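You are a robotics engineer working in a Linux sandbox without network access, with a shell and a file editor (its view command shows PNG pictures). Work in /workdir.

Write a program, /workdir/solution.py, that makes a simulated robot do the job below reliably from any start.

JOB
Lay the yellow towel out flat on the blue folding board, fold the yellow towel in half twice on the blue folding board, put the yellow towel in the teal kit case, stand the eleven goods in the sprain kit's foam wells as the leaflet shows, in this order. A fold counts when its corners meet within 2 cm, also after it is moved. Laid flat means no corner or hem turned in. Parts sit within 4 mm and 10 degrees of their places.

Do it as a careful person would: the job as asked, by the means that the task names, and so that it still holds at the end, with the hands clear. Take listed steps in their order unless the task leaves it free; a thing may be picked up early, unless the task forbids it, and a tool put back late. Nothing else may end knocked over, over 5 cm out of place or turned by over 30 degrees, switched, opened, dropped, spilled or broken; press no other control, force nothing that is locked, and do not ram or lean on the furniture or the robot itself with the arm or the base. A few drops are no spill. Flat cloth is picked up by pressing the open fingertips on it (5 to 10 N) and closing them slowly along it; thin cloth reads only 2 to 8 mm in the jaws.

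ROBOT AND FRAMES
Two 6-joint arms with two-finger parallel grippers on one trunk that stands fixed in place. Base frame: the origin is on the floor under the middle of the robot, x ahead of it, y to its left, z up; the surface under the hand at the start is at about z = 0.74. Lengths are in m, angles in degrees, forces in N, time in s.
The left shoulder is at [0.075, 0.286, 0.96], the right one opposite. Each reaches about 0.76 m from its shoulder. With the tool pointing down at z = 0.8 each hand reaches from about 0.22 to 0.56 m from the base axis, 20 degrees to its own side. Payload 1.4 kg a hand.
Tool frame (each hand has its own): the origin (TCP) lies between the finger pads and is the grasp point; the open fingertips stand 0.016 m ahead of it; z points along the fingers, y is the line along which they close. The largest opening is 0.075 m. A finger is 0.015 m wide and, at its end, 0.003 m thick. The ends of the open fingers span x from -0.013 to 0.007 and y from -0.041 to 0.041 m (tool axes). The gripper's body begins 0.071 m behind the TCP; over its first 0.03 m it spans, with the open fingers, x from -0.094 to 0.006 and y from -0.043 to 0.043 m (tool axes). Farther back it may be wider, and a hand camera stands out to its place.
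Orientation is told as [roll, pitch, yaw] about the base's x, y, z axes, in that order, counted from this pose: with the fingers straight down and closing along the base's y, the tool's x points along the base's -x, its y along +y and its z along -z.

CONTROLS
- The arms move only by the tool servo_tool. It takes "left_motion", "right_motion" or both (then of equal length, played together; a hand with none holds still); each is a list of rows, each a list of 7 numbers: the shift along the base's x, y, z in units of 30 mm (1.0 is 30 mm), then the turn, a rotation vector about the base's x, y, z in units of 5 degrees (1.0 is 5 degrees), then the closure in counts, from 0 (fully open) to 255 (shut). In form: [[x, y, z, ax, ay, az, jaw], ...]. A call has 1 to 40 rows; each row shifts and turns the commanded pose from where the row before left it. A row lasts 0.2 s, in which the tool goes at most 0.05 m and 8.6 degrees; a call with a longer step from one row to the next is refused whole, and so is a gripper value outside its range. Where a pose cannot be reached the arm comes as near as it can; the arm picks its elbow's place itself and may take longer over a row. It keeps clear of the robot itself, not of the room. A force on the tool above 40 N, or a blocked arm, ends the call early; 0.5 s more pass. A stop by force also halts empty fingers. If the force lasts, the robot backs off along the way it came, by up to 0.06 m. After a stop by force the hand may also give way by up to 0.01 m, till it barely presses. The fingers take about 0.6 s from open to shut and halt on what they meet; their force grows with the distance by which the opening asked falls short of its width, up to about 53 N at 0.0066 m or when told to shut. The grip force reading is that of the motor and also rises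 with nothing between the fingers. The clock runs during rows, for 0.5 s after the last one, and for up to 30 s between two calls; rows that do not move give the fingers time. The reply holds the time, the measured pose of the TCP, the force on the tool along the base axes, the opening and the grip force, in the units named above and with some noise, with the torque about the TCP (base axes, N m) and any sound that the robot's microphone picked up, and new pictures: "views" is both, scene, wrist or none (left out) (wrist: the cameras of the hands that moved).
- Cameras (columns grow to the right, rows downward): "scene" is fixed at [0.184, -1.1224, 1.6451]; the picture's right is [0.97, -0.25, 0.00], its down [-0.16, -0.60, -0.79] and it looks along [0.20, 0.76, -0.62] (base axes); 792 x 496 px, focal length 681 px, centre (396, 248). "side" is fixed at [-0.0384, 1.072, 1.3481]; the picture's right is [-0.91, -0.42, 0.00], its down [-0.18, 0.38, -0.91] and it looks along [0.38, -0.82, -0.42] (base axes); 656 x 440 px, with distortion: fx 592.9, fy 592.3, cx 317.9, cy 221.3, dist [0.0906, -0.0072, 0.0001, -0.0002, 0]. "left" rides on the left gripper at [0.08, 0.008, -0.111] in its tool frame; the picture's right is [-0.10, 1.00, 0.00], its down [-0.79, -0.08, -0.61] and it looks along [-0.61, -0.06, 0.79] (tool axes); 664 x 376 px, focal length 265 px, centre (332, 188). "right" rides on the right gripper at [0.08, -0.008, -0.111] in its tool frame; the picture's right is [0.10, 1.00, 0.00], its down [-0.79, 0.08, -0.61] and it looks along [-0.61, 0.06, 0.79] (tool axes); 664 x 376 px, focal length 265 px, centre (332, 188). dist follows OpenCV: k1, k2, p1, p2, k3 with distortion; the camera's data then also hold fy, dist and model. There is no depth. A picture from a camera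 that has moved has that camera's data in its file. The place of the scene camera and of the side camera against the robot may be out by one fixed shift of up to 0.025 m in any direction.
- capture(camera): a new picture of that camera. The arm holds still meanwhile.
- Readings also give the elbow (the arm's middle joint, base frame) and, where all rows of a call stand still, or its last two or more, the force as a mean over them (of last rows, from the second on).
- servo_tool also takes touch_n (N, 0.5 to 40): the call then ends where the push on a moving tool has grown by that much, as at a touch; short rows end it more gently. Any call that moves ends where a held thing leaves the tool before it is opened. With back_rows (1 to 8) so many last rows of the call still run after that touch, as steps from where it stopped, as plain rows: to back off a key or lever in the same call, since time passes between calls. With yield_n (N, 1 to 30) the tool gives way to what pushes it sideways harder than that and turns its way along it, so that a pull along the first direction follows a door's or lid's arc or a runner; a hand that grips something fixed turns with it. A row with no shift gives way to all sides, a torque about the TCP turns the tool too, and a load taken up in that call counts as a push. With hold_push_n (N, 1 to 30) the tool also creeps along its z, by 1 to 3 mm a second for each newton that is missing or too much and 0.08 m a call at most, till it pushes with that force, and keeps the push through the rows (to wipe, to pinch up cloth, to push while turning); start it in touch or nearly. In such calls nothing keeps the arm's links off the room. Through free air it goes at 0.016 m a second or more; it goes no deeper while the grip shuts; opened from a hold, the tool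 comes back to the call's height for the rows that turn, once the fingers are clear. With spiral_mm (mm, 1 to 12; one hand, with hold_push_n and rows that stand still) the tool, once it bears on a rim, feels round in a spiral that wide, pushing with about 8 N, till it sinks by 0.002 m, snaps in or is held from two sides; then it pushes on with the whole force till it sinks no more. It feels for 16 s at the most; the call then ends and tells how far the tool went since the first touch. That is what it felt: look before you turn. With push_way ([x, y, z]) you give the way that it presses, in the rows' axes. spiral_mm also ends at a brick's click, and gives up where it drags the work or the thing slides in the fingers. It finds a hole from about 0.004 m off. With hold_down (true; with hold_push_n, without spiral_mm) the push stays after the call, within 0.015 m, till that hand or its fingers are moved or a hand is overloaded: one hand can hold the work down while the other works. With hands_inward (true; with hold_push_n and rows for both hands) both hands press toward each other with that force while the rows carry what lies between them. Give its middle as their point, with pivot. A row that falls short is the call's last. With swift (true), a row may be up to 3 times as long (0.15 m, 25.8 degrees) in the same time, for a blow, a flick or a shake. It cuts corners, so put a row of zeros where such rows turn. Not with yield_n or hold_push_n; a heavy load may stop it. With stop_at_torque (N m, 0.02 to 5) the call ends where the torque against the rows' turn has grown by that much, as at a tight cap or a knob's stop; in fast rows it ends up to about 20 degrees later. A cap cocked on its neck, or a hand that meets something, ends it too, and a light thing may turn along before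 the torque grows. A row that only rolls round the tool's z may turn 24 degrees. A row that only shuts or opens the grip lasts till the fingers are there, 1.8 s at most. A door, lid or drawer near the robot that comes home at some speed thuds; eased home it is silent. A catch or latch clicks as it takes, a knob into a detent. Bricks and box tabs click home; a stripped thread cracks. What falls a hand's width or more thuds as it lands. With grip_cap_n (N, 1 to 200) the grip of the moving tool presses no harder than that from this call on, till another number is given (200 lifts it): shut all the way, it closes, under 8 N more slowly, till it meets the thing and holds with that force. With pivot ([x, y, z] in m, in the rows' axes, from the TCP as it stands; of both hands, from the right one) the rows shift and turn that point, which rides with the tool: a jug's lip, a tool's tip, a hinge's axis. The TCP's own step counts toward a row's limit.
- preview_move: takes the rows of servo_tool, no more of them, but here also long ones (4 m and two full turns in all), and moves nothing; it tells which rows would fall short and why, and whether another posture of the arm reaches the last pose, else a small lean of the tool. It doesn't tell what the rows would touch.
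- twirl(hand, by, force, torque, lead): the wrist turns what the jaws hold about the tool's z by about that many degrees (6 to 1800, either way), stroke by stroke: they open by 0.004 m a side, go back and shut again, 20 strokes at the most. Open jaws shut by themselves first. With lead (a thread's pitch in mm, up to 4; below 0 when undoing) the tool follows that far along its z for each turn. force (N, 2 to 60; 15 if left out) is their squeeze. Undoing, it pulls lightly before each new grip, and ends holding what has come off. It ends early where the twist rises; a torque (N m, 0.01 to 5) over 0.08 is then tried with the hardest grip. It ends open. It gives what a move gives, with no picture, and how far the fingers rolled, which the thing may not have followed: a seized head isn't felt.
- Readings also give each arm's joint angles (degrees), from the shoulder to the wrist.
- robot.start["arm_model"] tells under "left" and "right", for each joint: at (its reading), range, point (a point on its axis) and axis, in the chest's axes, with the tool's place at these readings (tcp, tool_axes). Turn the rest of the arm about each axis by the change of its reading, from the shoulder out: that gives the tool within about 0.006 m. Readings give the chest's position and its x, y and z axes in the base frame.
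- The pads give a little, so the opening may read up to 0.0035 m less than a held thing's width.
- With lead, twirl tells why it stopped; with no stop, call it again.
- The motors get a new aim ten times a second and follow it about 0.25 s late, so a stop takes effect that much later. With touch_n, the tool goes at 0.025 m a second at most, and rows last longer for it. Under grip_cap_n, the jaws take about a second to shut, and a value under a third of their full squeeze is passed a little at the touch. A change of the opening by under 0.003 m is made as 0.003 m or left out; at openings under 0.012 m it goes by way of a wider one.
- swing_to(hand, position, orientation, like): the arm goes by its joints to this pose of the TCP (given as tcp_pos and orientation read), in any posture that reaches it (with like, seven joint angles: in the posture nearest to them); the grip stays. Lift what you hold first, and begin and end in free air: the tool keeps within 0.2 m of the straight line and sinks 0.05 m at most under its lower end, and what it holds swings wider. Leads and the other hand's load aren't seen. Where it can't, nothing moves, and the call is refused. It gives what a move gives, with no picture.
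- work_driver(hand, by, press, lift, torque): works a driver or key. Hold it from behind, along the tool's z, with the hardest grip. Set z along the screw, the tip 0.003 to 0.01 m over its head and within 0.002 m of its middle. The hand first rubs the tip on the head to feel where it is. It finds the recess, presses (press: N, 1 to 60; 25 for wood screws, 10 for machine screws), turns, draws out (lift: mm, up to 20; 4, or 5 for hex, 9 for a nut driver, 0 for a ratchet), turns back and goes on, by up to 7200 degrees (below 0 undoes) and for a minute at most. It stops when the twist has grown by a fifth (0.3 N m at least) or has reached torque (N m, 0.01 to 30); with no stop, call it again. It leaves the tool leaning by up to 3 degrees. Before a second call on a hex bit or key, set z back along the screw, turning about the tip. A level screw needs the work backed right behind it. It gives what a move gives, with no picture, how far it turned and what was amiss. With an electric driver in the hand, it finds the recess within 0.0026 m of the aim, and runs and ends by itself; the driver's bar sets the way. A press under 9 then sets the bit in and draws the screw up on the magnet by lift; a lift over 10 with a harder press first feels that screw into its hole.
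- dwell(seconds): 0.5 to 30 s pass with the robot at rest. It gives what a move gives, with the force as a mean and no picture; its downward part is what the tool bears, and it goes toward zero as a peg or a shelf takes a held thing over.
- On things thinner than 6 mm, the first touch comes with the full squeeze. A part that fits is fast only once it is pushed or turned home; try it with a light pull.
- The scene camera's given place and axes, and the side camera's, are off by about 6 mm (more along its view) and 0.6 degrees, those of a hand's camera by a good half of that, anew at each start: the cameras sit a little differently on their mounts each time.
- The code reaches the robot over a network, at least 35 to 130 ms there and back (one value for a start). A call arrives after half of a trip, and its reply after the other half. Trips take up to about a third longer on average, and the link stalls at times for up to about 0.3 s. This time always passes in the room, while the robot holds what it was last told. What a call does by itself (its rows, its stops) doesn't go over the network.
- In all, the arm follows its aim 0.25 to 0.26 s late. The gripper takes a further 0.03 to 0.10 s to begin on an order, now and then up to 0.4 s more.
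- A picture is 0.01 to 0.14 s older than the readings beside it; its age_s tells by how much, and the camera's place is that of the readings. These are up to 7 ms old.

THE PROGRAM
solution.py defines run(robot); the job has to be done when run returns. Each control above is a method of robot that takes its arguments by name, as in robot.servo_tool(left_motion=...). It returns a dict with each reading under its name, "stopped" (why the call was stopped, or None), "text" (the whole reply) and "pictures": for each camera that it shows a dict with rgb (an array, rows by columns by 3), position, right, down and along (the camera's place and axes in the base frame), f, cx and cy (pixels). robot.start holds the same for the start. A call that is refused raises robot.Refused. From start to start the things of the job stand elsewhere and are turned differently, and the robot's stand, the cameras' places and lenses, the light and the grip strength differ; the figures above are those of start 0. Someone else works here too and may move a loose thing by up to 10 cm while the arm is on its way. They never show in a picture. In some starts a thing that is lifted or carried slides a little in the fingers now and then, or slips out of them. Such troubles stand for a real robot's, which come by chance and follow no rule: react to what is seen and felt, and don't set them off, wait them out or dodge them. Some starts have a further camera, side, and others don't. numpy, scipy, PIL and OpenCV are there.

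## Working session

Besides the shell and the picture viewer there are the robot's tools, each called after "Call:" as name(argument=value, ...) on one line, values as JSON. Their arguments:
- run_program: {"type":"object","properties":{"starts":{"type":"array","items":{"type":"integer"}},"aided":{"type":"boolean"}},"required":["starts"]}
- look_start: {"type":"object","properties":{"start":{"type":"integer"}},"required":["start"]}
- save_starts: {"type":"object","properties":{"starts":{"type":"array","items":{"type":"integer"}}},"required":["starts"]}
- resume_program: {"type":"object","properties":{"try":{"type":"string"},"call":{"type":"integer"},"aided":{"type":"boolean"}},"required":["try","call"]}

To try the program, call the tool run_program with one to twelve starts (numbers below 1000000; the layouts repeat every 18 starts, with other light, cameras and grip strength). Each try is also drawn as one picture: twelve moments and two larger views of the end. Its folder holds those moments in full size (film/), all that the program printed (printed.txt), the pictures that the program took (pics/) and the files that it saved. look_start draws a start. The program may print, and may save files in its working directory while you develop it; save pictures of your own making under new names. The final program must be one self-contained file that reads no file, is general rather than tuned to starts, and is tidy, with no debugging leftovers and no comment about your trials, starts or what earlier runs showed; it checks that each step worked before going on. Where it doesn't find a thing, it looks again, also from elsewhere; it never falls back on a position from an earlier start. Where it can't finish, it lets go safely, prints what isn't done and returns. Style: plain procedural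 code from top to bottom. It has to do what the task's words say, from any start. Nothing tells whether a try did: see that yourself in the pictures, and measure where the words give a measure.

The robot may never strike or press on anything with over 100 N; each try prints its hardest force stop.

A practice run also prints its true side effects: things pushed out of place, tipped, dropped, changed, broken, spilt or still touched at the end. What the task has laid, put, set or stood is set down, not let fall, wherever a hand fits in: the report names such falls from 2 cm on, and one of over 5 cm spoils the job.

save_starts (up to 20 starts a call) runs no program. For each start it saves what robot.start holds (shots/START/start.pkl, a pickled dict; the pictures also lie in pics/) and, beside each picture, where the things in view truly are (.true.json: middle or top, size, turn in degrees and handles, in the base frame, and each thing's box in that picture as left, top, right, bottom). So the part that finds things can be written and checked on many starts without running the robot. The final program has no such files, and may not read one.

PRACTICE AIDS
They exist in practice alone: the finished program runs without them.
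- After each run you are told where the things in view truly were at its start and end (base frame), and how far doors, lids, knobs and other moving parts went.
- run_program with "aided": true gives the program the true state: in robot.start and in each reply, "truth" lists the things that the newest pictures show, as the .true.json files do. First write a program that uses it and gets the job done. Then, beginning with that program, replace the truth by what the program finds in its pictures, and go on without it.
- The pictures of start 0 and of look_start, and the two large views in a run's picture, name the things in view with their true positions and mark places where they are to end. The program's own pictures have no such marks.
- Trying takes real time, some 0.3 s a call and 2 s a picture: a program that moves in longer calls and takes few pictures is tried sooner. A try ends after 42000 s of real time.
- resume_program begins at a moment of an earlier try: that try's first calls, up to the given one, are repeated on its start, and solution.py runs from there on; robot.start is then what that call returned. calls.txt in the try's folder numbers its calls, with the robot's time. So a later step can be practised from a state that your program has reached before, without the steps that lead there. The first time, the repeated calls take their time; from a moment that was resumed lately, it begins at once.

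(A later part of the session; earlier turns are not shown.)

```bash
cd /workdir && cat src/c_move.py
```

```text
# ------------------------------------------------------------------------------------------------ motion
# The joints stick, so each one is aimed ahead of its goal by its friction. A small filter for each joint
# keeps track of that friction and of where the motors are aimed.

def jaw_count(width):
    return float(np.clip(255 * (1 - width / OPEN), 0, 255))


def rows_for(hand, path, widths, push):
    """Rows that lead the motors along a path of joint angles, and how far each joint last turns one way."""
    q, friction, rows, run = S.q[hand], S.friction[hand], [], np.zeros(6)
    give = push @ jacobian(hand, q) / STIFFNESS
    play = np.clip((inverse(hand, S.aim[hand]) - q) / friction, -1, 1)
    beyond = inverse(hand, S.aim[hand]) - q - play * friction
    for goal, width in zip(path, widths):
        play = np.clip(play + (goal - q) / (0.06 * DEG), -1, 1)
        run = np.where(run * (goal - q) >= 0, run, 0) + goal - q
        beyond = np.where(goal == q, beyond, give)
        q, last, S.aim[hand] = goal, S.aim[hand], forward(hand, goal + friction * play + beyond)
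        turn = vector_of(S.aim[hand][1] @ last[1].T)
        rows.append([*(S.aim[hand][0] - last[0]) / 0.03, *turn / (5 * DEG), jaw_count(width)])
    return np.array(rows), run


def learn_friction(hand, run, travel):
    aim, ways = inverse(hand, S.aim[hand]), np.sign(run)
    for j in np.flatnonzero(np.abs(run) > 0.3 * DEG):
        change = min(travel[j] / (15 * DEG), 1) + 0.05
        doubt = S.doubt[hand][j] + np.diag([1, 0.2]) * change * (0.2 * JOINT_FRICTION[j]) ** 2
        slope = np.array([1, ways[j]])
        gain = doubt @ slope / (slope @ doubt @ slope + (0.04 * DEG + 0.07 * JOINT_FRICTION[j]) ** 2)
        surprise = aim[j] - S.q[hand][j] - ways[j] * S.friction[hand][j]
        change = np.clip(gain[1] * surprise, -0.15 * JOINT_FRICTION[j], 0.15 * JOINT_FRICTION[j])
        S.friction[hand][j] = np.clip(S.friction[hand][j] + change, 0.5 * JOINT_FRICTION[j], 1.5 * JOINT_FRICTION[j])
        S.doubt[hand][j] = doubt - np.outer(gain, slope @ doubt)
        aim[j] -= gain[0] * surprise
    S.aim[hand] = forward(hand, aim)


def split_rows(rows):
    """The same motion, with every row that is too long for one step cut into parts."""
    sizes = np.max([np.maximum(norm(r[:, :3]) / 1.6, norm(r[:, 3:6]) / 1.65) for r in rows.values()], 0)
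    parts = np.maximum(np.ceil(sizes), 1).astype(int)
    return {hand: np.repeat(r / np.c_[np.tile(parts[:, None], 6), np.ones(len(r))], parts, 0)
            for hand, r in rows.items()}


def send(rows, **options):
    """Play rows for one hand or both; tells whether they ran to their end."""
    rows = split_rows(rows)
    for first in range(0, len(next(iter(rows.values()))), 40):
        motions = {hand + "_motion": r[first:first + 40].tolist() for hand, r in rows.items()}
        take_readings(S.robot.servo_tool(**motions, **options))
        if S.reply["stopped"] or "out of reach" in S.reply["text"]:
            return False
    return True


def follow(paths, widths=None, free=True, pushes=None, **options):
    """Move one hand or both along paths of joint angles, with the openings and pushes that go with them."""
    rows, runs, before = {}, {}, S.q
    for hand, path in paths.items():
        width = np.broadcast_to((widths or {}).get(hand, S.jaw[hand]), len(path))
        rows[hand], runs[hand] = rows_for(hand, path, width, pushes[hand] if pushes else np.zeros(3))
        S.jaw[hand] = width[-1]
    done = send(rows, **options)
    for hand, run in runs.items():
        S.play[hand] = np.where(np.abs(run) > 0.3 * DEG, np.sign(run), S.play[hand])
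        if not done:
            S.aim[hand] = forward(hand, S.q[hand])
        if not done or "hold_push_n" in options:
            S.doubt[hand][:, 0, 0] += (2 * DEG) ** 2
        elif free and not pushes:
            learn_friction(hand, run, np.abs(S.q[hand] - before[hand]))
    return done


def shares_of(length, stride, ease):
    """How far along a way each row ends; the last rows get shorter when easing out."""
    last = [step for step in (0.002, 0.006, 0.015) if ease and step < stride]
    while sum(last) >= length and last:
        last.pop()
    count = int(np.ceil((length - sum(last)) / stride + 1e-9))
    return np.cumsum([(length - sum(last)) / count + 1e-9] * count + last[::-1]) / (length + 1e-9 * count)


def way_between(hand, a, b):
    """The length of a move, in which turns of the tool and of the joints count as well."""
    turns = np.abs(joints_for(hand, b) - joints_for(hand, a)) * [0.3, 0.4, 0.35, 0.3, 0.3, 0.3]
    return max(norm(b[0] - a[0]), 0.3 * norm(vector_of(b[1] @ a[1].T)), turns.max())


def paths_through(plans, stride):
    """Joint paths for one hand or both in straight lines through their poses, `stride` at most in each row."""
    now = {hand: tool_pose(hand) for hand in plans}
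    paths = {hand: [] for hand in plans}
    legs = list(zip(*plans.values()))
    for poses, leg_stride in zip(legs, np.broadcast_to(stride, len(legs))):
        length = max(way_between(hand, now[hand], pose) for hand, pose in zip(plans, poses))
        for hand, pose in zip(plans, poses):
            shares = shares_of(length, leg_stride, poses is legs[-1])
            paths[hand] += [joints_for(hand, blend(now[hand], pose, share)) for share in shares]
            now[hand] = pose
    return paths


def glide(plans, stride=0.03, widths=None, **options):
    return follow(paths_through(plans, stride), widths, **options)


def settle(poses, within):
    """Aim again for as long as the hands stand too far beside their poses."""
    for _ in range(3):
        off = {hand: [pose] for hand, pose in poses.items() if norm((pose[0] - tool_pose(hand)[0])[:2]) > within}
        if not off or not glide(off, 0.01):
            break


def swing(poses, widths=None):
    """Move one hand or both through free air, each joint evenly."""
    length = max(way_between(hand, tool_pose(hand), pose) for hand, pose in poses.items())
    shares = shares_of(length, 0.04, True)[:, None]
    return follow({hand: S.q[hand] + (joints_for(hand, pose) - S.q[hand]) * shares
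                   for hand, pose in poses.items()}, widths)


def work_jaws(widths, **options):
    """Change the openings row by row while the hands stay where they are."""
    return follow({hand: [S.q[hand]] * len(widths[hand]) for hand in widths}, widths, **options)


def bear_down(hands, force):
    """Aim the motors so that the hands press straight down on what they touch, without sliding."""
    rows = {}
    for hand in hands:
        give = -force * jacobian(hand, S.q[hand])[2] / STIFFNESS + S.friction[hand] * np.eye(6)[1]
        last, S.aim[hand] = S.aim[hand], forward(hand, S.q[hand] + give)
        step = np.r_[(S.aim[hand][0] - last[0]) / 0.03, vector_of(S.aim[hand][1] @ last[1].T) / (5 * DEG)]
        rows[hand] = np.tile(np.r_[step / 3, jaw_count(S.jaw[hand])], (3, 1))
    send(rows)


def shifted(pose, shift):
    return pose[0] + shift, pose[1]


def look(camera):
    picture = S.robot.capture(camera=camera)["pictures"][camera]
    if camera in HANDS:
        tcp, axes = read_pose(S.reply, camera)
        place, turn = S.mount[camera]
        S.mount[camera] = place + np.clip(axes.T @ (picture["position"] - tcp) - place, -7e-4, 7e-4) / 5, turn
    view = make_view(camera, picture)
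    locate(view)
    if camera in HANDS:
        S.slack[camera] = view.slack[:6]
    return view


# ---------------------------------------------------------------------------------------- choosing poses

def strain_of(hand, q):
    """A cost for postures near the joints' ends or with a stretched elbow."""
    room = room_of(hand, q)
    return np.where(room > 1.5 * DEG, np.maximum(1 - room / (14 * DEG), 0) ** 2, np.inf)


def leaning(heading, toward, tilt, roll=0.0):
    """Tool axes that close across `heading`, rolled about it, with the fingers leaning toward another heading."""
    return rot_z(toward) @ rot_y(-tilt) @ rot_z(heading - toward) @ rot_x(roll) @ POINTING_DOWN


def hand_corners(hand, width):
    """Points that bound a hand and its camera, in the tool's axes, without the fingertips."""
    finger = np.vstack([(FINGER[:8] + FINGER[4:12]) / 2, FINGER[4:]]) + [0, width / 2, 0]
    camera = S.mount[hand][0] + stack(*combinations(*[(-0.012, 0.012)] * 3))
    return np.vstack([finger, finger * [1, -1, 1], PALM, camera])


def furniture_gap(points):
    """The free distance from points down to the board or the case's rim, and ahead to the leaflet."""
    over_case = outside_box(to_frame(S.x[CASE], points), CASE_HALF) < 0.008
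    ahead = S.x[BOARD][0] + BOARD_HALF[0] + 0.02 + 0.35 * (points[..., 2] - TABLE_Z) - points[..., 0]
    return np.minimum(points[..., 2] - np.where(over_case, RIM_Z, BOARD_Z), ahead).min(-1)


def easiest(hand, tip, axes, cost, width, other=None):
    """The easiest of these tool axes for having the fingertips at a point; gives the pose and its cost."""
    places = np.broadcast_to(tip - axes @ FINGERTIPS, axes.shape[:-1])
    q = joints_for(hand, (places, axes))
    cost = cost + 2 * strain_of(hand, q)
    best = np.argsort(cost)[:600]
    corners = places[best, None] + hand_corners(hand, width) @ axes[best].transpose(0, 2, 1)
    if other is not None:
        gap = arm_gap(hand, q[best], other)
        cost[best] += np.where(gap > -0.04, np.minimum(gap / 0.03, 0) ** 2, np.inf)
    cost[best[(furniture_gap(corners) < 0.003) | (body_gap(hand, q[best]) < 0)]] = np.inf
    best = best[cost[best].argmin()]
    return (places[best], axes[best]), cost[best]


def pose_for_tip(hand, tip, heading, roll=0.0, tilt=10 * DEG):
    """The easiest pose with the fingertips at a point, closing about across a heading, and its cost."""
    turns, leans, tilts = combinations(np.arange(-90, 91, 10) * DEG, np.array([-25, 0, 25]) * DEG,
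                                       np.arange(-45, 88, 3) * DEG)
    axes = leaning(heading + turns, bearing(hand, tip) + leans, tilts, roll)
    return easiest(hand, tip, axes, turns ** 2 + 0.3 * leans ** 2 + 0.7 * (tilts - tilt) ** 2, 0.03)


def tip_of(hand):
    tcp, axes = tool_pose(hand)
    return tcp + axes @ FINGERTIPS


def heading_now(hand):
    return heading_of(tool_pose(hand)[1][:, 1]) - np.pi / 2


def roll_now(hand):
    return np.arcsin(tool_pose(hand)[1][2, 1])


def sight_error(camera, points):
    """About how far off points on the table come out when seen from a camera's place."""
    sight = camera - points
    steep = np.maximum(sight[..., 2] / norm(sight), 0.05)
    return np.hypot(0.0045 * norm(sight), 0.004 * np.sqrt(1 - steep ** 2)) / steep


def viewpoint(hand, points, lowest, tried=()):
    """A pose from which a hand's camera sees as many of the points as it can, closely and steeply."""
    middle = (points.min(0) + points.max(0)) / 2
    turns, tilts, distances, columns, rows = combinations(
        np.arange(-90, 91, 22.5) * DEG, np.arange(-24, 66, 8) * DEG, np.geomspace(0.17, 0.6, 9),
        [-0.6, 0, 0.6], [-0.45, -0.2])
    axes = attitude(bearing(hand, middle) + turns, tilts)
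    place, turn = camera_mount(hand, S.x)
    cameras = middle - turned(axes @ turn, unit(stack(columns, rows, 1))) * distances[:, None]
    places = cameras - axes @ place
    q = joints_for(hand, (places, axes))
    fit = np.isfinite(strain_of(hand, q)) & (np.minimum(places[:, 2], cameras[:, 2] - 0.02) > lowest)
    fit &= (body_gap(hand, q) > 0.02) & (arm_gap(hand, q, S.q[OTHER[hand]]) > 0)
    fit &= np.all([norm(places - place) > 0.04 for place in tried], 0)
    if not fit.any():
        raise Stuck("there is no place to look from")
    axes, places, cameras, q = axes[fit], places[fit], cameras[fit, None], q[fit]
    local = (points - cameras) @ axes @ turn
    uv = S.lens[hand][1] + S.lens[hand][0] * local[..., :2] / np.maximum(local[..., 2:], 1e-3)
    hidden = grow(hand_outline(hand, OPEN), 6).astype(np.float32)
    seen = in_sight(SimpleNamespace(centre=S.lens[hand][1], hidden=hidden), uv) & (uv[..., 1] > 10)
    errors = np.where(seen, np.minimum(sight_error(cameras, points), 0.009), 0.012).mean(1)
    best = (errors / 0.002 + strain_of(hand, q) + 0.15 * np.abs(q - S.q[hand]).max(1)).argmin()
    return places[best], axes[best]


def arm_balls(hand, q):
    """The centres of balls that roughly cover an arm: its forearm, its wrist, its hand and its camera."""
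    elbow, joint, centre, tcp, axes = arm_points(hand, q + S.x[PART[hand]][OFFSET])
    links = [elbow + (joint - elbow) * share for share in (0, 0.25, 0.5, 0.75, 1)] + [centre]
    parts = [(-0.044, 0, -0.115), (-0.044, 0, -0.06), (-0.01, 0, -0.015), S.mount[hand][0]]
    return np.stack(links + [tcp + axes @ part for part in parts], -2)


def arm_gap(hand, q, other_q):
    """How much closer an arm in these postures may come to the other arm with room to spare."""
    radii = np.array([0.12, 0.12, 0.11, 0.1, 0.1, 0.1, 0.085, 0.085, 0.085, 0.045])
    apart = norm(arm_balls(hand, q)[..., None, :] - arm_balls(OTHER[hand], other_q))
    return (apart - radii - radii[:, None]).min((-1, -2))


def body_gap(hand, q):
    """How much closer a hand in these postures may come to the robot's beam, post and shoulder."""
    centres, radii = arm_balls(hand, q)[..., 5:, :], np.array([0.06, 0.055, 0.068, 0.057, 0.033])
    shoulder = centres - S.base[hand]
    shoulder[..., 2] = np.maximum(shoulder[..., 2] - 0.05, 0)
    gaps = [outside_box(centres - BEAM_MIDDLE, BEAM_HALF), norm(centres[..., :2]) - 0.05, norm(shoulder) - 0.05]
    return (np.min(gaps, 0) - radii).min(-1)


def rest_pose(hand):
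    heading = 40 * DEG * SIDE[hand]
    return at_height(S.base[hand][:2] + 0.27 * direction(heading), 1.02), attitude(heading, 10 * DEG)


def travel(hand, pose, width=None):
    """Go to a pose through free air, first rising if the hand is low; tells whether it got there."""
    if tool_pose(hand)[0][2] < BOARD_Z + 0.08:
        glide({hand: [shifted(tool_pose(hand), (BOARD_Z + 0.11 - tool_pose(hand)[0][2]) * UP)]})
    return swing({hand: pose}, None if width is None else {hand: width})


def park(hand):
    """Take a hand out of the way, moving the other one first if that hinders it."""
    if norm(tool_pose(hand)[0] - rest_pose(hand)[0]) > 0.03 and not travel(hand, rest_pose(hand), OPEN):
        for each in (OTHER[hand], hand):
            travel(each, rest_pose(each), OPEN)


def look_at(hand, points, lowest, tried):
    """A picture of some points from a place that has not been tried yet."""
    pose = viewpoint(hand, points, lowest, tried)
    tried.append(pose[0])
    travel(hand, pose, OPEN)
    return look(hand)


def patch(middle, half):
    return level_grid(middle, half, np.min(half) / 3).reshape(-1, 2)


def find_case(hand):
    """Make sure of the case's place with a hand's camera."""
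    tried = []
    for _ in range(4):
        view = look_at(hand, at_height(from_frame(S.x[CASE], patch((0, 0), CASE_HALF + 0.02)), RIM_Z), 0.9, tried)
        if not view.case_seen:
            views = [view, look("scene")]
            S.x[CASE] = rough_place(views, CASE_HALF, FOAM_Z, "teal", S.x[CASE][2] + np.arange(-60, 61, 5) * DEG)
            S.cov[CASE, CASE] += np.diag([0.02, 0.02, 0.1]) ** 2
            locate(view)
        if view.case_seen:
            return view
    raise Stuck("the case is not to be found")
```

```bash
cd /workdir && cat src/g_goods.py && cat gooddev.py
```

```text
# --------------------------------------------------------------------------------------- planning a grip
# A good has a kind, a foot (the middle of its underside) and axes, of which z runs from its foot to its top.
# A hold is the tool's pose in these axes.

PAD = np.array([0.001, 0.0, 0.010])
TOWEL_TOP = 0.78
GRIP_DEPTH = {"bandage": 0.016, "jar": 0.013, "can": 0.022, "roll": 0.004, "box": 0.017, "vial": 0.015}
HEADINGS, TILTS = np.arange(0, 360, 7.5) * DEG, np.arange(-40, 71, 2.5) * DEG


def half_size(kind):
    radius, height = GOODS[kind]
    return np.r_[BOX_HALF if kind == "box" else (radius, radius), height / 2]


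def distance_to(good, points):
    half = half_size(good.kind)
    local = (points - good.foot) @ good.axes - half * UP
    if good.kind == "box":
        return outside_box(local, half)
    return outside_box(stack(norm(local[..., :2]), local[..., 2]), half[1:])


def finger_points(width):
    """Points all over the two fingers, in the tool's axes."""
    rings = FINGER.reshape(4, 4, 3)[:, [0, 1, 3, 2]]
    levels = np.array([0, 0.25, 0.5, 0.75, 1, 1.33, 1.67, 2, 2.5, 3])
    rings = np.stack([ndimage.map_coordinates(rings[:, i, j], [levels], order=1) for i in range(4) for j in range(3)], 1)
    rings = rings.reshape(-1, 4, 3)
    between = [rings[:, 1] + share * (rings[:, 2] - rings[:, 1]) for share in (0.25, 0.5, 0.75)]
    points = np.vstack([*rings[:, :3].transpose(1, 0, 2), *between]) + [0, width / 2, 0]
    return np.vstack([points, points * [1, -1, 1]])


def body_points(hand):
    """Points on the underside of a hand's body and round its camera, in the tool's axes."""
    palm = stack(*combinations(np.linspace(-0.094, 0.006, 6), np.linspace(-0.045, 0.045, 6), [-0.06]))
    back = stack(*combinations([0.006], np.linspace(-0.045, 0.045, 6), [-0.08, -0.1, -0.13, -0.16]))
    camera = S.mount[hand][0] + stack(*combinations(*[(-0.012, 0.012)] * 3))
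    return np.vstack([palm, back, camera, S.mount[hand][0] - np.outer([0.03, 0.05], [1, 0, 0])])


def ground_under(points):
    """The height of the table, the board, the case or the towel in it."""
    local = to_frame(S.x[CASE], points)
    outside = outside_box(local, CASE_HALF)
    ground = np.where(outside_box(to_frame(S.x[BOARD], points), BOARD_HALF) < 0.003, BOARD_Z, TABLE_Z)
    ground = np.where(outside < 0.003, np.where(outside > -0.007, RIM_Z, FOAM_Z), ground)
    return np.where(outside_box(local - BAY_MIDDLE, BAY_HALF) < -0.015, TOWEL_TOP, ground)


def clearance(points, but=None):
    """The least distance from each set of points to the goods but one, and that to the ground and the leaflet."""
    near = [good for good in S.goods if good is not but and norm(points[..., :2] - good.foot[:2]).min() < 0.12]
    goods = np.min([np.full(points.shape[:-2], 0.05)] + [distance_to(good, points).min(-1) for good in near], 0)
    ahead = S.farthest + 0.35 * (points[..., 2] - TABLE_Z) - points[..., 0]
    return goods, np.minimum(points[..., 2] - ground_under(points), ahead).min(-1)


def holds_on(kind, depth):
    """The tool's poses in a good's axes for each tilt and each heading that its shape allows."""
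    headings = np.arange(4) * np.pi / 2 if kind == "box" else HEADINGS
    axes = attitude(headings, TILTS[:, None])
    return (GOODS[kind][1] - depth) * UP - axes @ PAD, axes


def width_of(kind, axes):
    """How wide a good is between the fingers."""
    return 2 * np.abs(axes[..., :2, 1]) @ BOX_HALF if kind == "box" else np.full(axes.shape[:-2], 2 * GOODS[kind][0])


def pose_at(place, hold):
    return place.foot + turned(place.axes, hold[0]), place.axes @ hold[1]


def hold_costs(good, place, holds, gap, wanted):
    """What it costs to have each of the holds on a good at a place, with the fingers `gap` from its sides."""
    places, axes = pose_at(place, holds)
    q = joints_for("right", (places, axes))
    above = joints_for("right", (places + 0.09 * UP, axes))
    cost = 2 * np.maximum(strain_of("right", q), 0.5 * strain_of("right", above))
    cost[(np.minimum(body_gap("right", q), body_gap("right", above)) < 0) | (np.abs(axes[..., 2, 1]) > 0.1)] = np.inf
    widths = width_of(good.kind, holds[1])
    for width in np.unique(widths.round(3)):
        pick = np.isfinite(cost) & (widths.round(3) == width)
        for points, air in ((finger_points(width + 2 * gap), 0.0), (body_points("right"), 0.006)):
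            if pick.any():
                beside, under = clearance(places[pick, None] + points @ axes[pick].transpose(0, 2, 1), good)
                beside, under = beside - air, under - air
                extra = 3 * np.maximum(1 - beside / wanted, 0) ** 2 + np.clip(1 - under / (air + 0.001), 0, 1) ** 2
                cost[pick] += np.where((beside > 0) & (under > -0.005 * (air == 0)), extra, np.inf)
    return cost


def well_place(index):
    return SimpleNamespace(foot=at_height(from_frame(S.x[CASE], WELLS[index][1]), FLOOR_Z), axes=rot_z(S.x[CASE][2]))


def plan_move(good, places):
    """The cheapest way to move a good to one of some places: its cost, the place and the holds at both ends."""
    best = SimpleNamespace(cost=np.inf)
    for depth, extra in ((GRIP_DEPTH[good.kind], 0), (0.4 * GRIP_DEPTH[good.kind], 1.5)):
        if best.cost < extra:
            break
        holds = holds_on(good.kind, depth)
        taking = hold_costs(good, good, holds, 0.006, 0.008) + extra + ((TILTS[:, None] - 20 * DEG) / (40 * DEG)) ** 2
        for place in places:
            setting = hold_costs(good, place, holds, 0.002, 0.004)
            turns = np.arange(setting.shape[1])
            pairs = taking[:, :, None] + setting[:, None] + 0.002 * np.abs(wrap(turns - turns[:, None], len(turns)))
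            if good.kind == "box":
                pairs[:, (turns - turns[:, None]) % 2 == 1] = np.inf
            tilt, first, second = np.unravel_index(pairs.argmin(), pairs.shape)
            if pairs.min() < best.cost:
                take, leave = ((holds[0][tilt, i], holds[1][tilt, i]) for i in (first, second))
                best = SimpleNamespace(cost=pairs.min(), good=good, place=place, take=take, leave=leave)
    return best


# ------------------------------------------------------------------------------------- handling the goods

def outline_points(kind):
    """Points round a good's foot and top, in its axes."""
    half = half_size(kind)
    around = direction(np.arange(16) * np.pi / 8)
    around = around / (np.abs(around).max(1, keepdims=True) if kind == "box" else 1) * half[:2]
    return np.vstack([at_height(around, 0.0), at_height(around, 2 * half[2])])


def drive(path, widths=None, **options):
    """Take the right hand along a path of joint angles, going on where it only lags behind."""
    widths = np.broadcast_to(S.jaw["right"] if widths is None else widths, len(path))
    for _ in range(3):
        if follow({"right": path}, {"right": widths}, **options):
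            return True
        if "blocked" not in (S.reply["stopped"] or ""):
            break
        reached = norm(np.array(path) - S.q["right"]).argmin()
        path, widths = path[reached:], widths[reached:]
    return False


def cross_over(pose, width, good=None, hold=None):
    """Take the right hand to a pose: straight up, over all that stands in the way, and straight down."""
    now = tool_pose("right")
    points = [finger_points(max(width, opening("right"))), body_points("right")]
    points = np.vstack(points + ([(outline_points(good.kind) - hold[0]) @ hold[1]] if good else []))
    for height in np.arange(0, 0.25, 0.012) + min(now[0][2], pose[0][2]):
        ends = [(at_height(place, max(place[2], height)), axes) for place, axes in (now, pose)]
        first, last = (joints_for("right", end) for end in ends)
        across = first + (last - first) * shares_of(way_between("right", *ends), 0.035, False)[:, None]
        fine = np.linspace(first, last, 3 * len(across) + 1)
        places, axes = real_pose("right", S.x[PART["right"]], fine, S.play["right"], S.slack["right"])
        gaps = np.minimum(*clearance(places[:, None] + points @ axes.transpose(0, 2, 1), good))
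        if gaps.min() > 0.015 and body_gap("right", fine).min() > min(body_gap("right", fine[[0, -1]]).min(), 0.01) - 1e-3:
            break
    rise = paths_through({"right": [ends[0]]}, 0.025)["right"]
    sink = [joints_for("right", blend(ends[1], pose, share)) for share in shares_of(way_between("right", ends[1], pose), 0.025, True)]
    path = rise + list(across) + sink
    return drive(path, np.where(np.arange(len(path)) < len(rise), S.jaw["right"], width))
def true_goods(T):
    G=[]
    for t in T:
        k=t['name'].split()[-1]
        if k in GOODS:
            G.append(SimpleNamespace(kind=k,foot=np.array(t['centre'])-GOODS[k][1]/2*UP,axes=rot_z((t['yaw']+90)*DEG),tilt=t['tilt']))
    return G
import re
def T_case(): return [t for t in S.robot.truth if t['name']=='teal kit case' and 'centre' in t]
def mine(p): return at_height(from_frame(np.r_[S.x[CASE][:2],S.x[BOARD][2]],np.array(p[:2])-DEVG.case),p[2])
DEVG=SimpleNamespace(n=0)
def rec(view,tag,**k):
    DEVG.n+=1
    if T_case(): DEVG.case=np.array(T_case()[0]['centre'][:2])
    pickle.dump(dict(view=slim(view),tag=tag,T=S.robot.truth,x=S.x,goods=S.goods,tool=tool_pose('right'),width=opening('right'),filled=S.filled,case_seen=view.case_seen,**k),open('g%03d.pkl'%DEVG.n,'wb'));return view
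def true_of(good):
    c=good.foot+good.axes[:,2]*GOODS[good.kind][1]/2
    T=[t for t in S.robot.truth if t['name'].endswith(good.kind) and norm(mine(t['centre'])-c)<.03]
    return min(T,key=lambda t:norm(mine(t['centre'])-c)) if T else None
def carried(good,hold):
    p,a=tool_pose('right');good.axes=a@hold[1].T;good.foot=p-good.axes@hold[0]
def mm(v): return str((np.asarray(v)*1000).round(1).tolist()).replace(', ',',')
def probe():
    out=[]
    for hd in(0,45,90,-45,-90):
        for tl in(-40,-20,0,20):
            for z in(.76,.78,.83,.88):
                for jaw in((0,255) if hd==0 else (0,)):
                    a=S.aim['right'];ax=attitude(hd*DEG,tl*DEG);x0=.34 if tl<=0 else .4
                    rows=[[*(np.array([x0,-.27,z])-a[0])/.03,*vector_of(ax@a[1].T)/(5*DEG),jaw]]+[[-.2 if tl<=0 else -.25,0,0,0,0,0,jaw]]*32
                    try: r=S.robot.preview_move(right_motion=rows)['text']
                    except Exception as e: r='REF'+str(e)
                    out.append((hd,tl,z,jaw,r))
    pickle.dump(out,open('probe.pkl','wb'))
def experiment(s):
    import dev
    rng=np.random.default_rng(s);T=dev.truth(s%18);DEVG.case=np.array([t for t in T if t['name']=='teal kit case' and 'centre' in t][0]['centre'][:2])
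    park('left');rec(find_case('right'),'case')
    for c in((.3,-.36),(.52,-.4),(.62,-.2)): rec(look_at('right',at_height(patch(c,.13),TABLE_Z+.03),.92,[]),'survey')
    rec(look('scene'),'scene')
    if s==3: probe()
    S.goods=true_goods(T)
    for g in S.goods: g.foot=mine(g.foot);g.axes=rot_z(S.x[BOARD][2])@g.axes
    cap=(10,15,22,35)[EXP.index(s)//3];method=('spiral','lean','plain')[EXP.index(s)%3];P('start',s,method,'cap',cap)
    for i,(kind,_) in enumerate(WELLS):
        if time.time()-S.robot.t0>35*60: break
        plans=[]
        for g in S.goods:
            if g.kind==kind and not hasattr(g,'well'):
                S.farthest=max(S.x[BOARD][0]+BOARD_HALF[0]+.02,g.foot[0]+.03);plans.append(plan_move(g,[well_place(i)]))
        plan=min(plans,key=lambda p:p.cost)
        if plan.cost>99: P(kind,'no plan');continue
        g=plan.good;g.well=i;S.farthest=max(S.x[BOARD][0]+BOARD_HALF[0]+.02,g.foot[0]+.03);w=float(width_of(kind,plan.take[1]));R,H=GOODS[kind]
        L=['%s t%d c%d'%(kind[:3],np.arccos(-plan.take[1][2,2])/DEG,S.robot.n)]
        pose=pose_at(g,plan.take);up=H-(plan.take[0]+plan.take[1]@PAD)[2]+.02
        ok=cross_over(shifted(pose,up*UP),w+.012);rec(look('right'),'above',kind=kind,target=g)
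        t=true_of(g)
        if t: g.foot=at_height(mine(t['centre']),TABLE_Z)
        pose=pose_at(g,plan.take);glide({'right':[shifted(pose,(up-.01)*UP),pose]},.012);L.append('at'+mm(tool_pose('right')[0]-pose[0]))
        work_jaws({'right':[0,0]},grip_cap_n=cap,free=False);L.append('w%.1f f%d'%(opening('right')*1000,S.reply['right_finger_force']))
        p,a=tool_pose('right');hold=(g.axes.T@(p-g.foot),g.axes.T@a);hold=(hold[0]-plan.take[1][:,1]*((hold[0]-plan.take[0])@plan.take[1][:,1]),hold[1])
        turn=plan.leave[1]@plan.take[1].T;hold=(turn@hold[0],turn@hold[1])
        def at(off,z,lean=np.eye(3)):
            wp=well_place(i);return pose_at(SimpleNamespace(foot=at_height(wp.foot[:2]+off,z),axes=lean@wp.axes),hold)
        ok=cross_over(at(0,FOAM_Z+.012),0,g,hold)
        if not ok: L.append('STOP %s %s'%(S.reply['stopped'],re.findall(r'out of reach[^\n]*',S.reply['text'])[:1]))
        carried(g,hold)
        if opening('right')<.004:
            P(*L,'LOST');S.goods.remove(g);rec(look('right'),'lost');rec(look('scene'),'lost');work_jaws({'right':[.04]*2});continue
        done=False
        for attempt in range(3):
            carried(g,hold);v=rec(look('right'),'well',kind=kind,target=g,well=i,hold=hold);carried(g,hold);t=true_of(g)
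            if t is None: L.append('unseen');break
            e=mine(t['centre'])-g.foot-g.axes[:,2]*H/2;L.append('|loc%d%d hand%s tl%d'%(v.located,v.case_seen,mm(e),t['tilt']));hold=(hold[0]-g.axes.T@e,hold[1])
            if attempt==0 and s%2: rec(look('scene'),'wellscene',kind=kind,target=g,well=i,hold=hold)
            off=(0 if attempt else (.0,.002,.003,.0015)[(i+s)%4] if method!='plain' else (0,.001)[i%2])*direction(rng.uniform(0,7))
            def where(): carried(g,hold);return g.foot-at_height(well_place(i).foot,FOAM_Z)
            if method=='lean' and attempt==0:
                h=heading_now('right');d=direction(h-np.pi/2);al=(12 if R>.012 else 16)*DEG;ln=lambda f:turn_of(np.cross(UP,at_height(d,0.))*al*f)
                Re=w/2
                glide({'right':[at(off-.003*d,FOAM_Z+.012,ln(1)),at(off-.003*d,FOAM_Z+Re*al+.002,ln(1))]},.012);L.append('off'+mm(off)+'pre'+mm(where()+at_height(.003*d,0.)))
                glide({'right':[at(off-.003*d,FOAM_Z-.002,ln(1)),at(off+.002*d,FOAM_Z-.005,ln(1)),at(off+.003*d,FOAM_Z-.008,ln(.3)),at(off+.001*d,FLOOR_Z,ln(0))]},.005,free=False)
            else:
                glide({'right':[at(off,FOAM_Z+.003)]},.005);L.append('off'+mm(off)+'pre'+mm(where()))
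                glide({'right':[at(off,FOAM_Z-.007)]},.004,free=False)
                if method=='spiral' and attempt==0 and where()[2]>-.004:
                    L.append('rim'+mm(where()));t0=S.reply['clock'];work_jaws({'right':[0]*4},hold_push_n=8,push_way=[0,0,-1],spiral_mm=(6,10)[i%2],free=False)
                    L.append('%.0fs %s'%(S.reply['clock']-t0,S.reply['stopped']));open('spiral.txt','a').write(S.reply['text']+'\n\n')
            L.append('end'+mm(where())+(' F%s'%S.reply['right_force']).replace(', ',','))
            if where()[2]<-.0045:
                if where()[2]>-.011: glide({'right':[shifted(tool_pose('right'),(FLOOR_Z+.001-g.foot[2])*UP)]},.004,free=False);L.append('z%.1f'%(where()[2]*1000))
                done=True;break
            rec(look('right'),'rim',kind=kind,target=g,well=i,hold=hold)
            if attempt<2: drive(paths_through({'right':[shifted(tool_pose('right'),.006*UP),at(0,FOAM_Z+.012)]},.006)['right'],free=False)
        work_jaws({'right':[w+.005]*3},free=False);wp=well_place(i);g.foot,g.axes=wp.foot,wp.axes;S.filled.add(i)
        drive(paths_through({'right':[shifted(tool_pose('right'),(up+.02)*UP)]},.012)['right']);rec(look('right'),'after',kind=kind,target=g,well=i);t=true_of(g)
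        P(*L,'=>',done,t and (mm(mine(t['centre'])-wp.foot-H/2*UP),t['tilt']),'case',mm(DEVG.case),'t%d r%d'%(S.reply['clock'],(time.time()-S.robot.t0)/60))
    rec(look_at('right',at_height(from_frame(S.x[CASE],patch((.1,0),(.06,.11))),FOAM_Z),.9,[]),'final');park('right')
EXP=[0,1,2,3,4,6,7,9,10,14,16,17]
```

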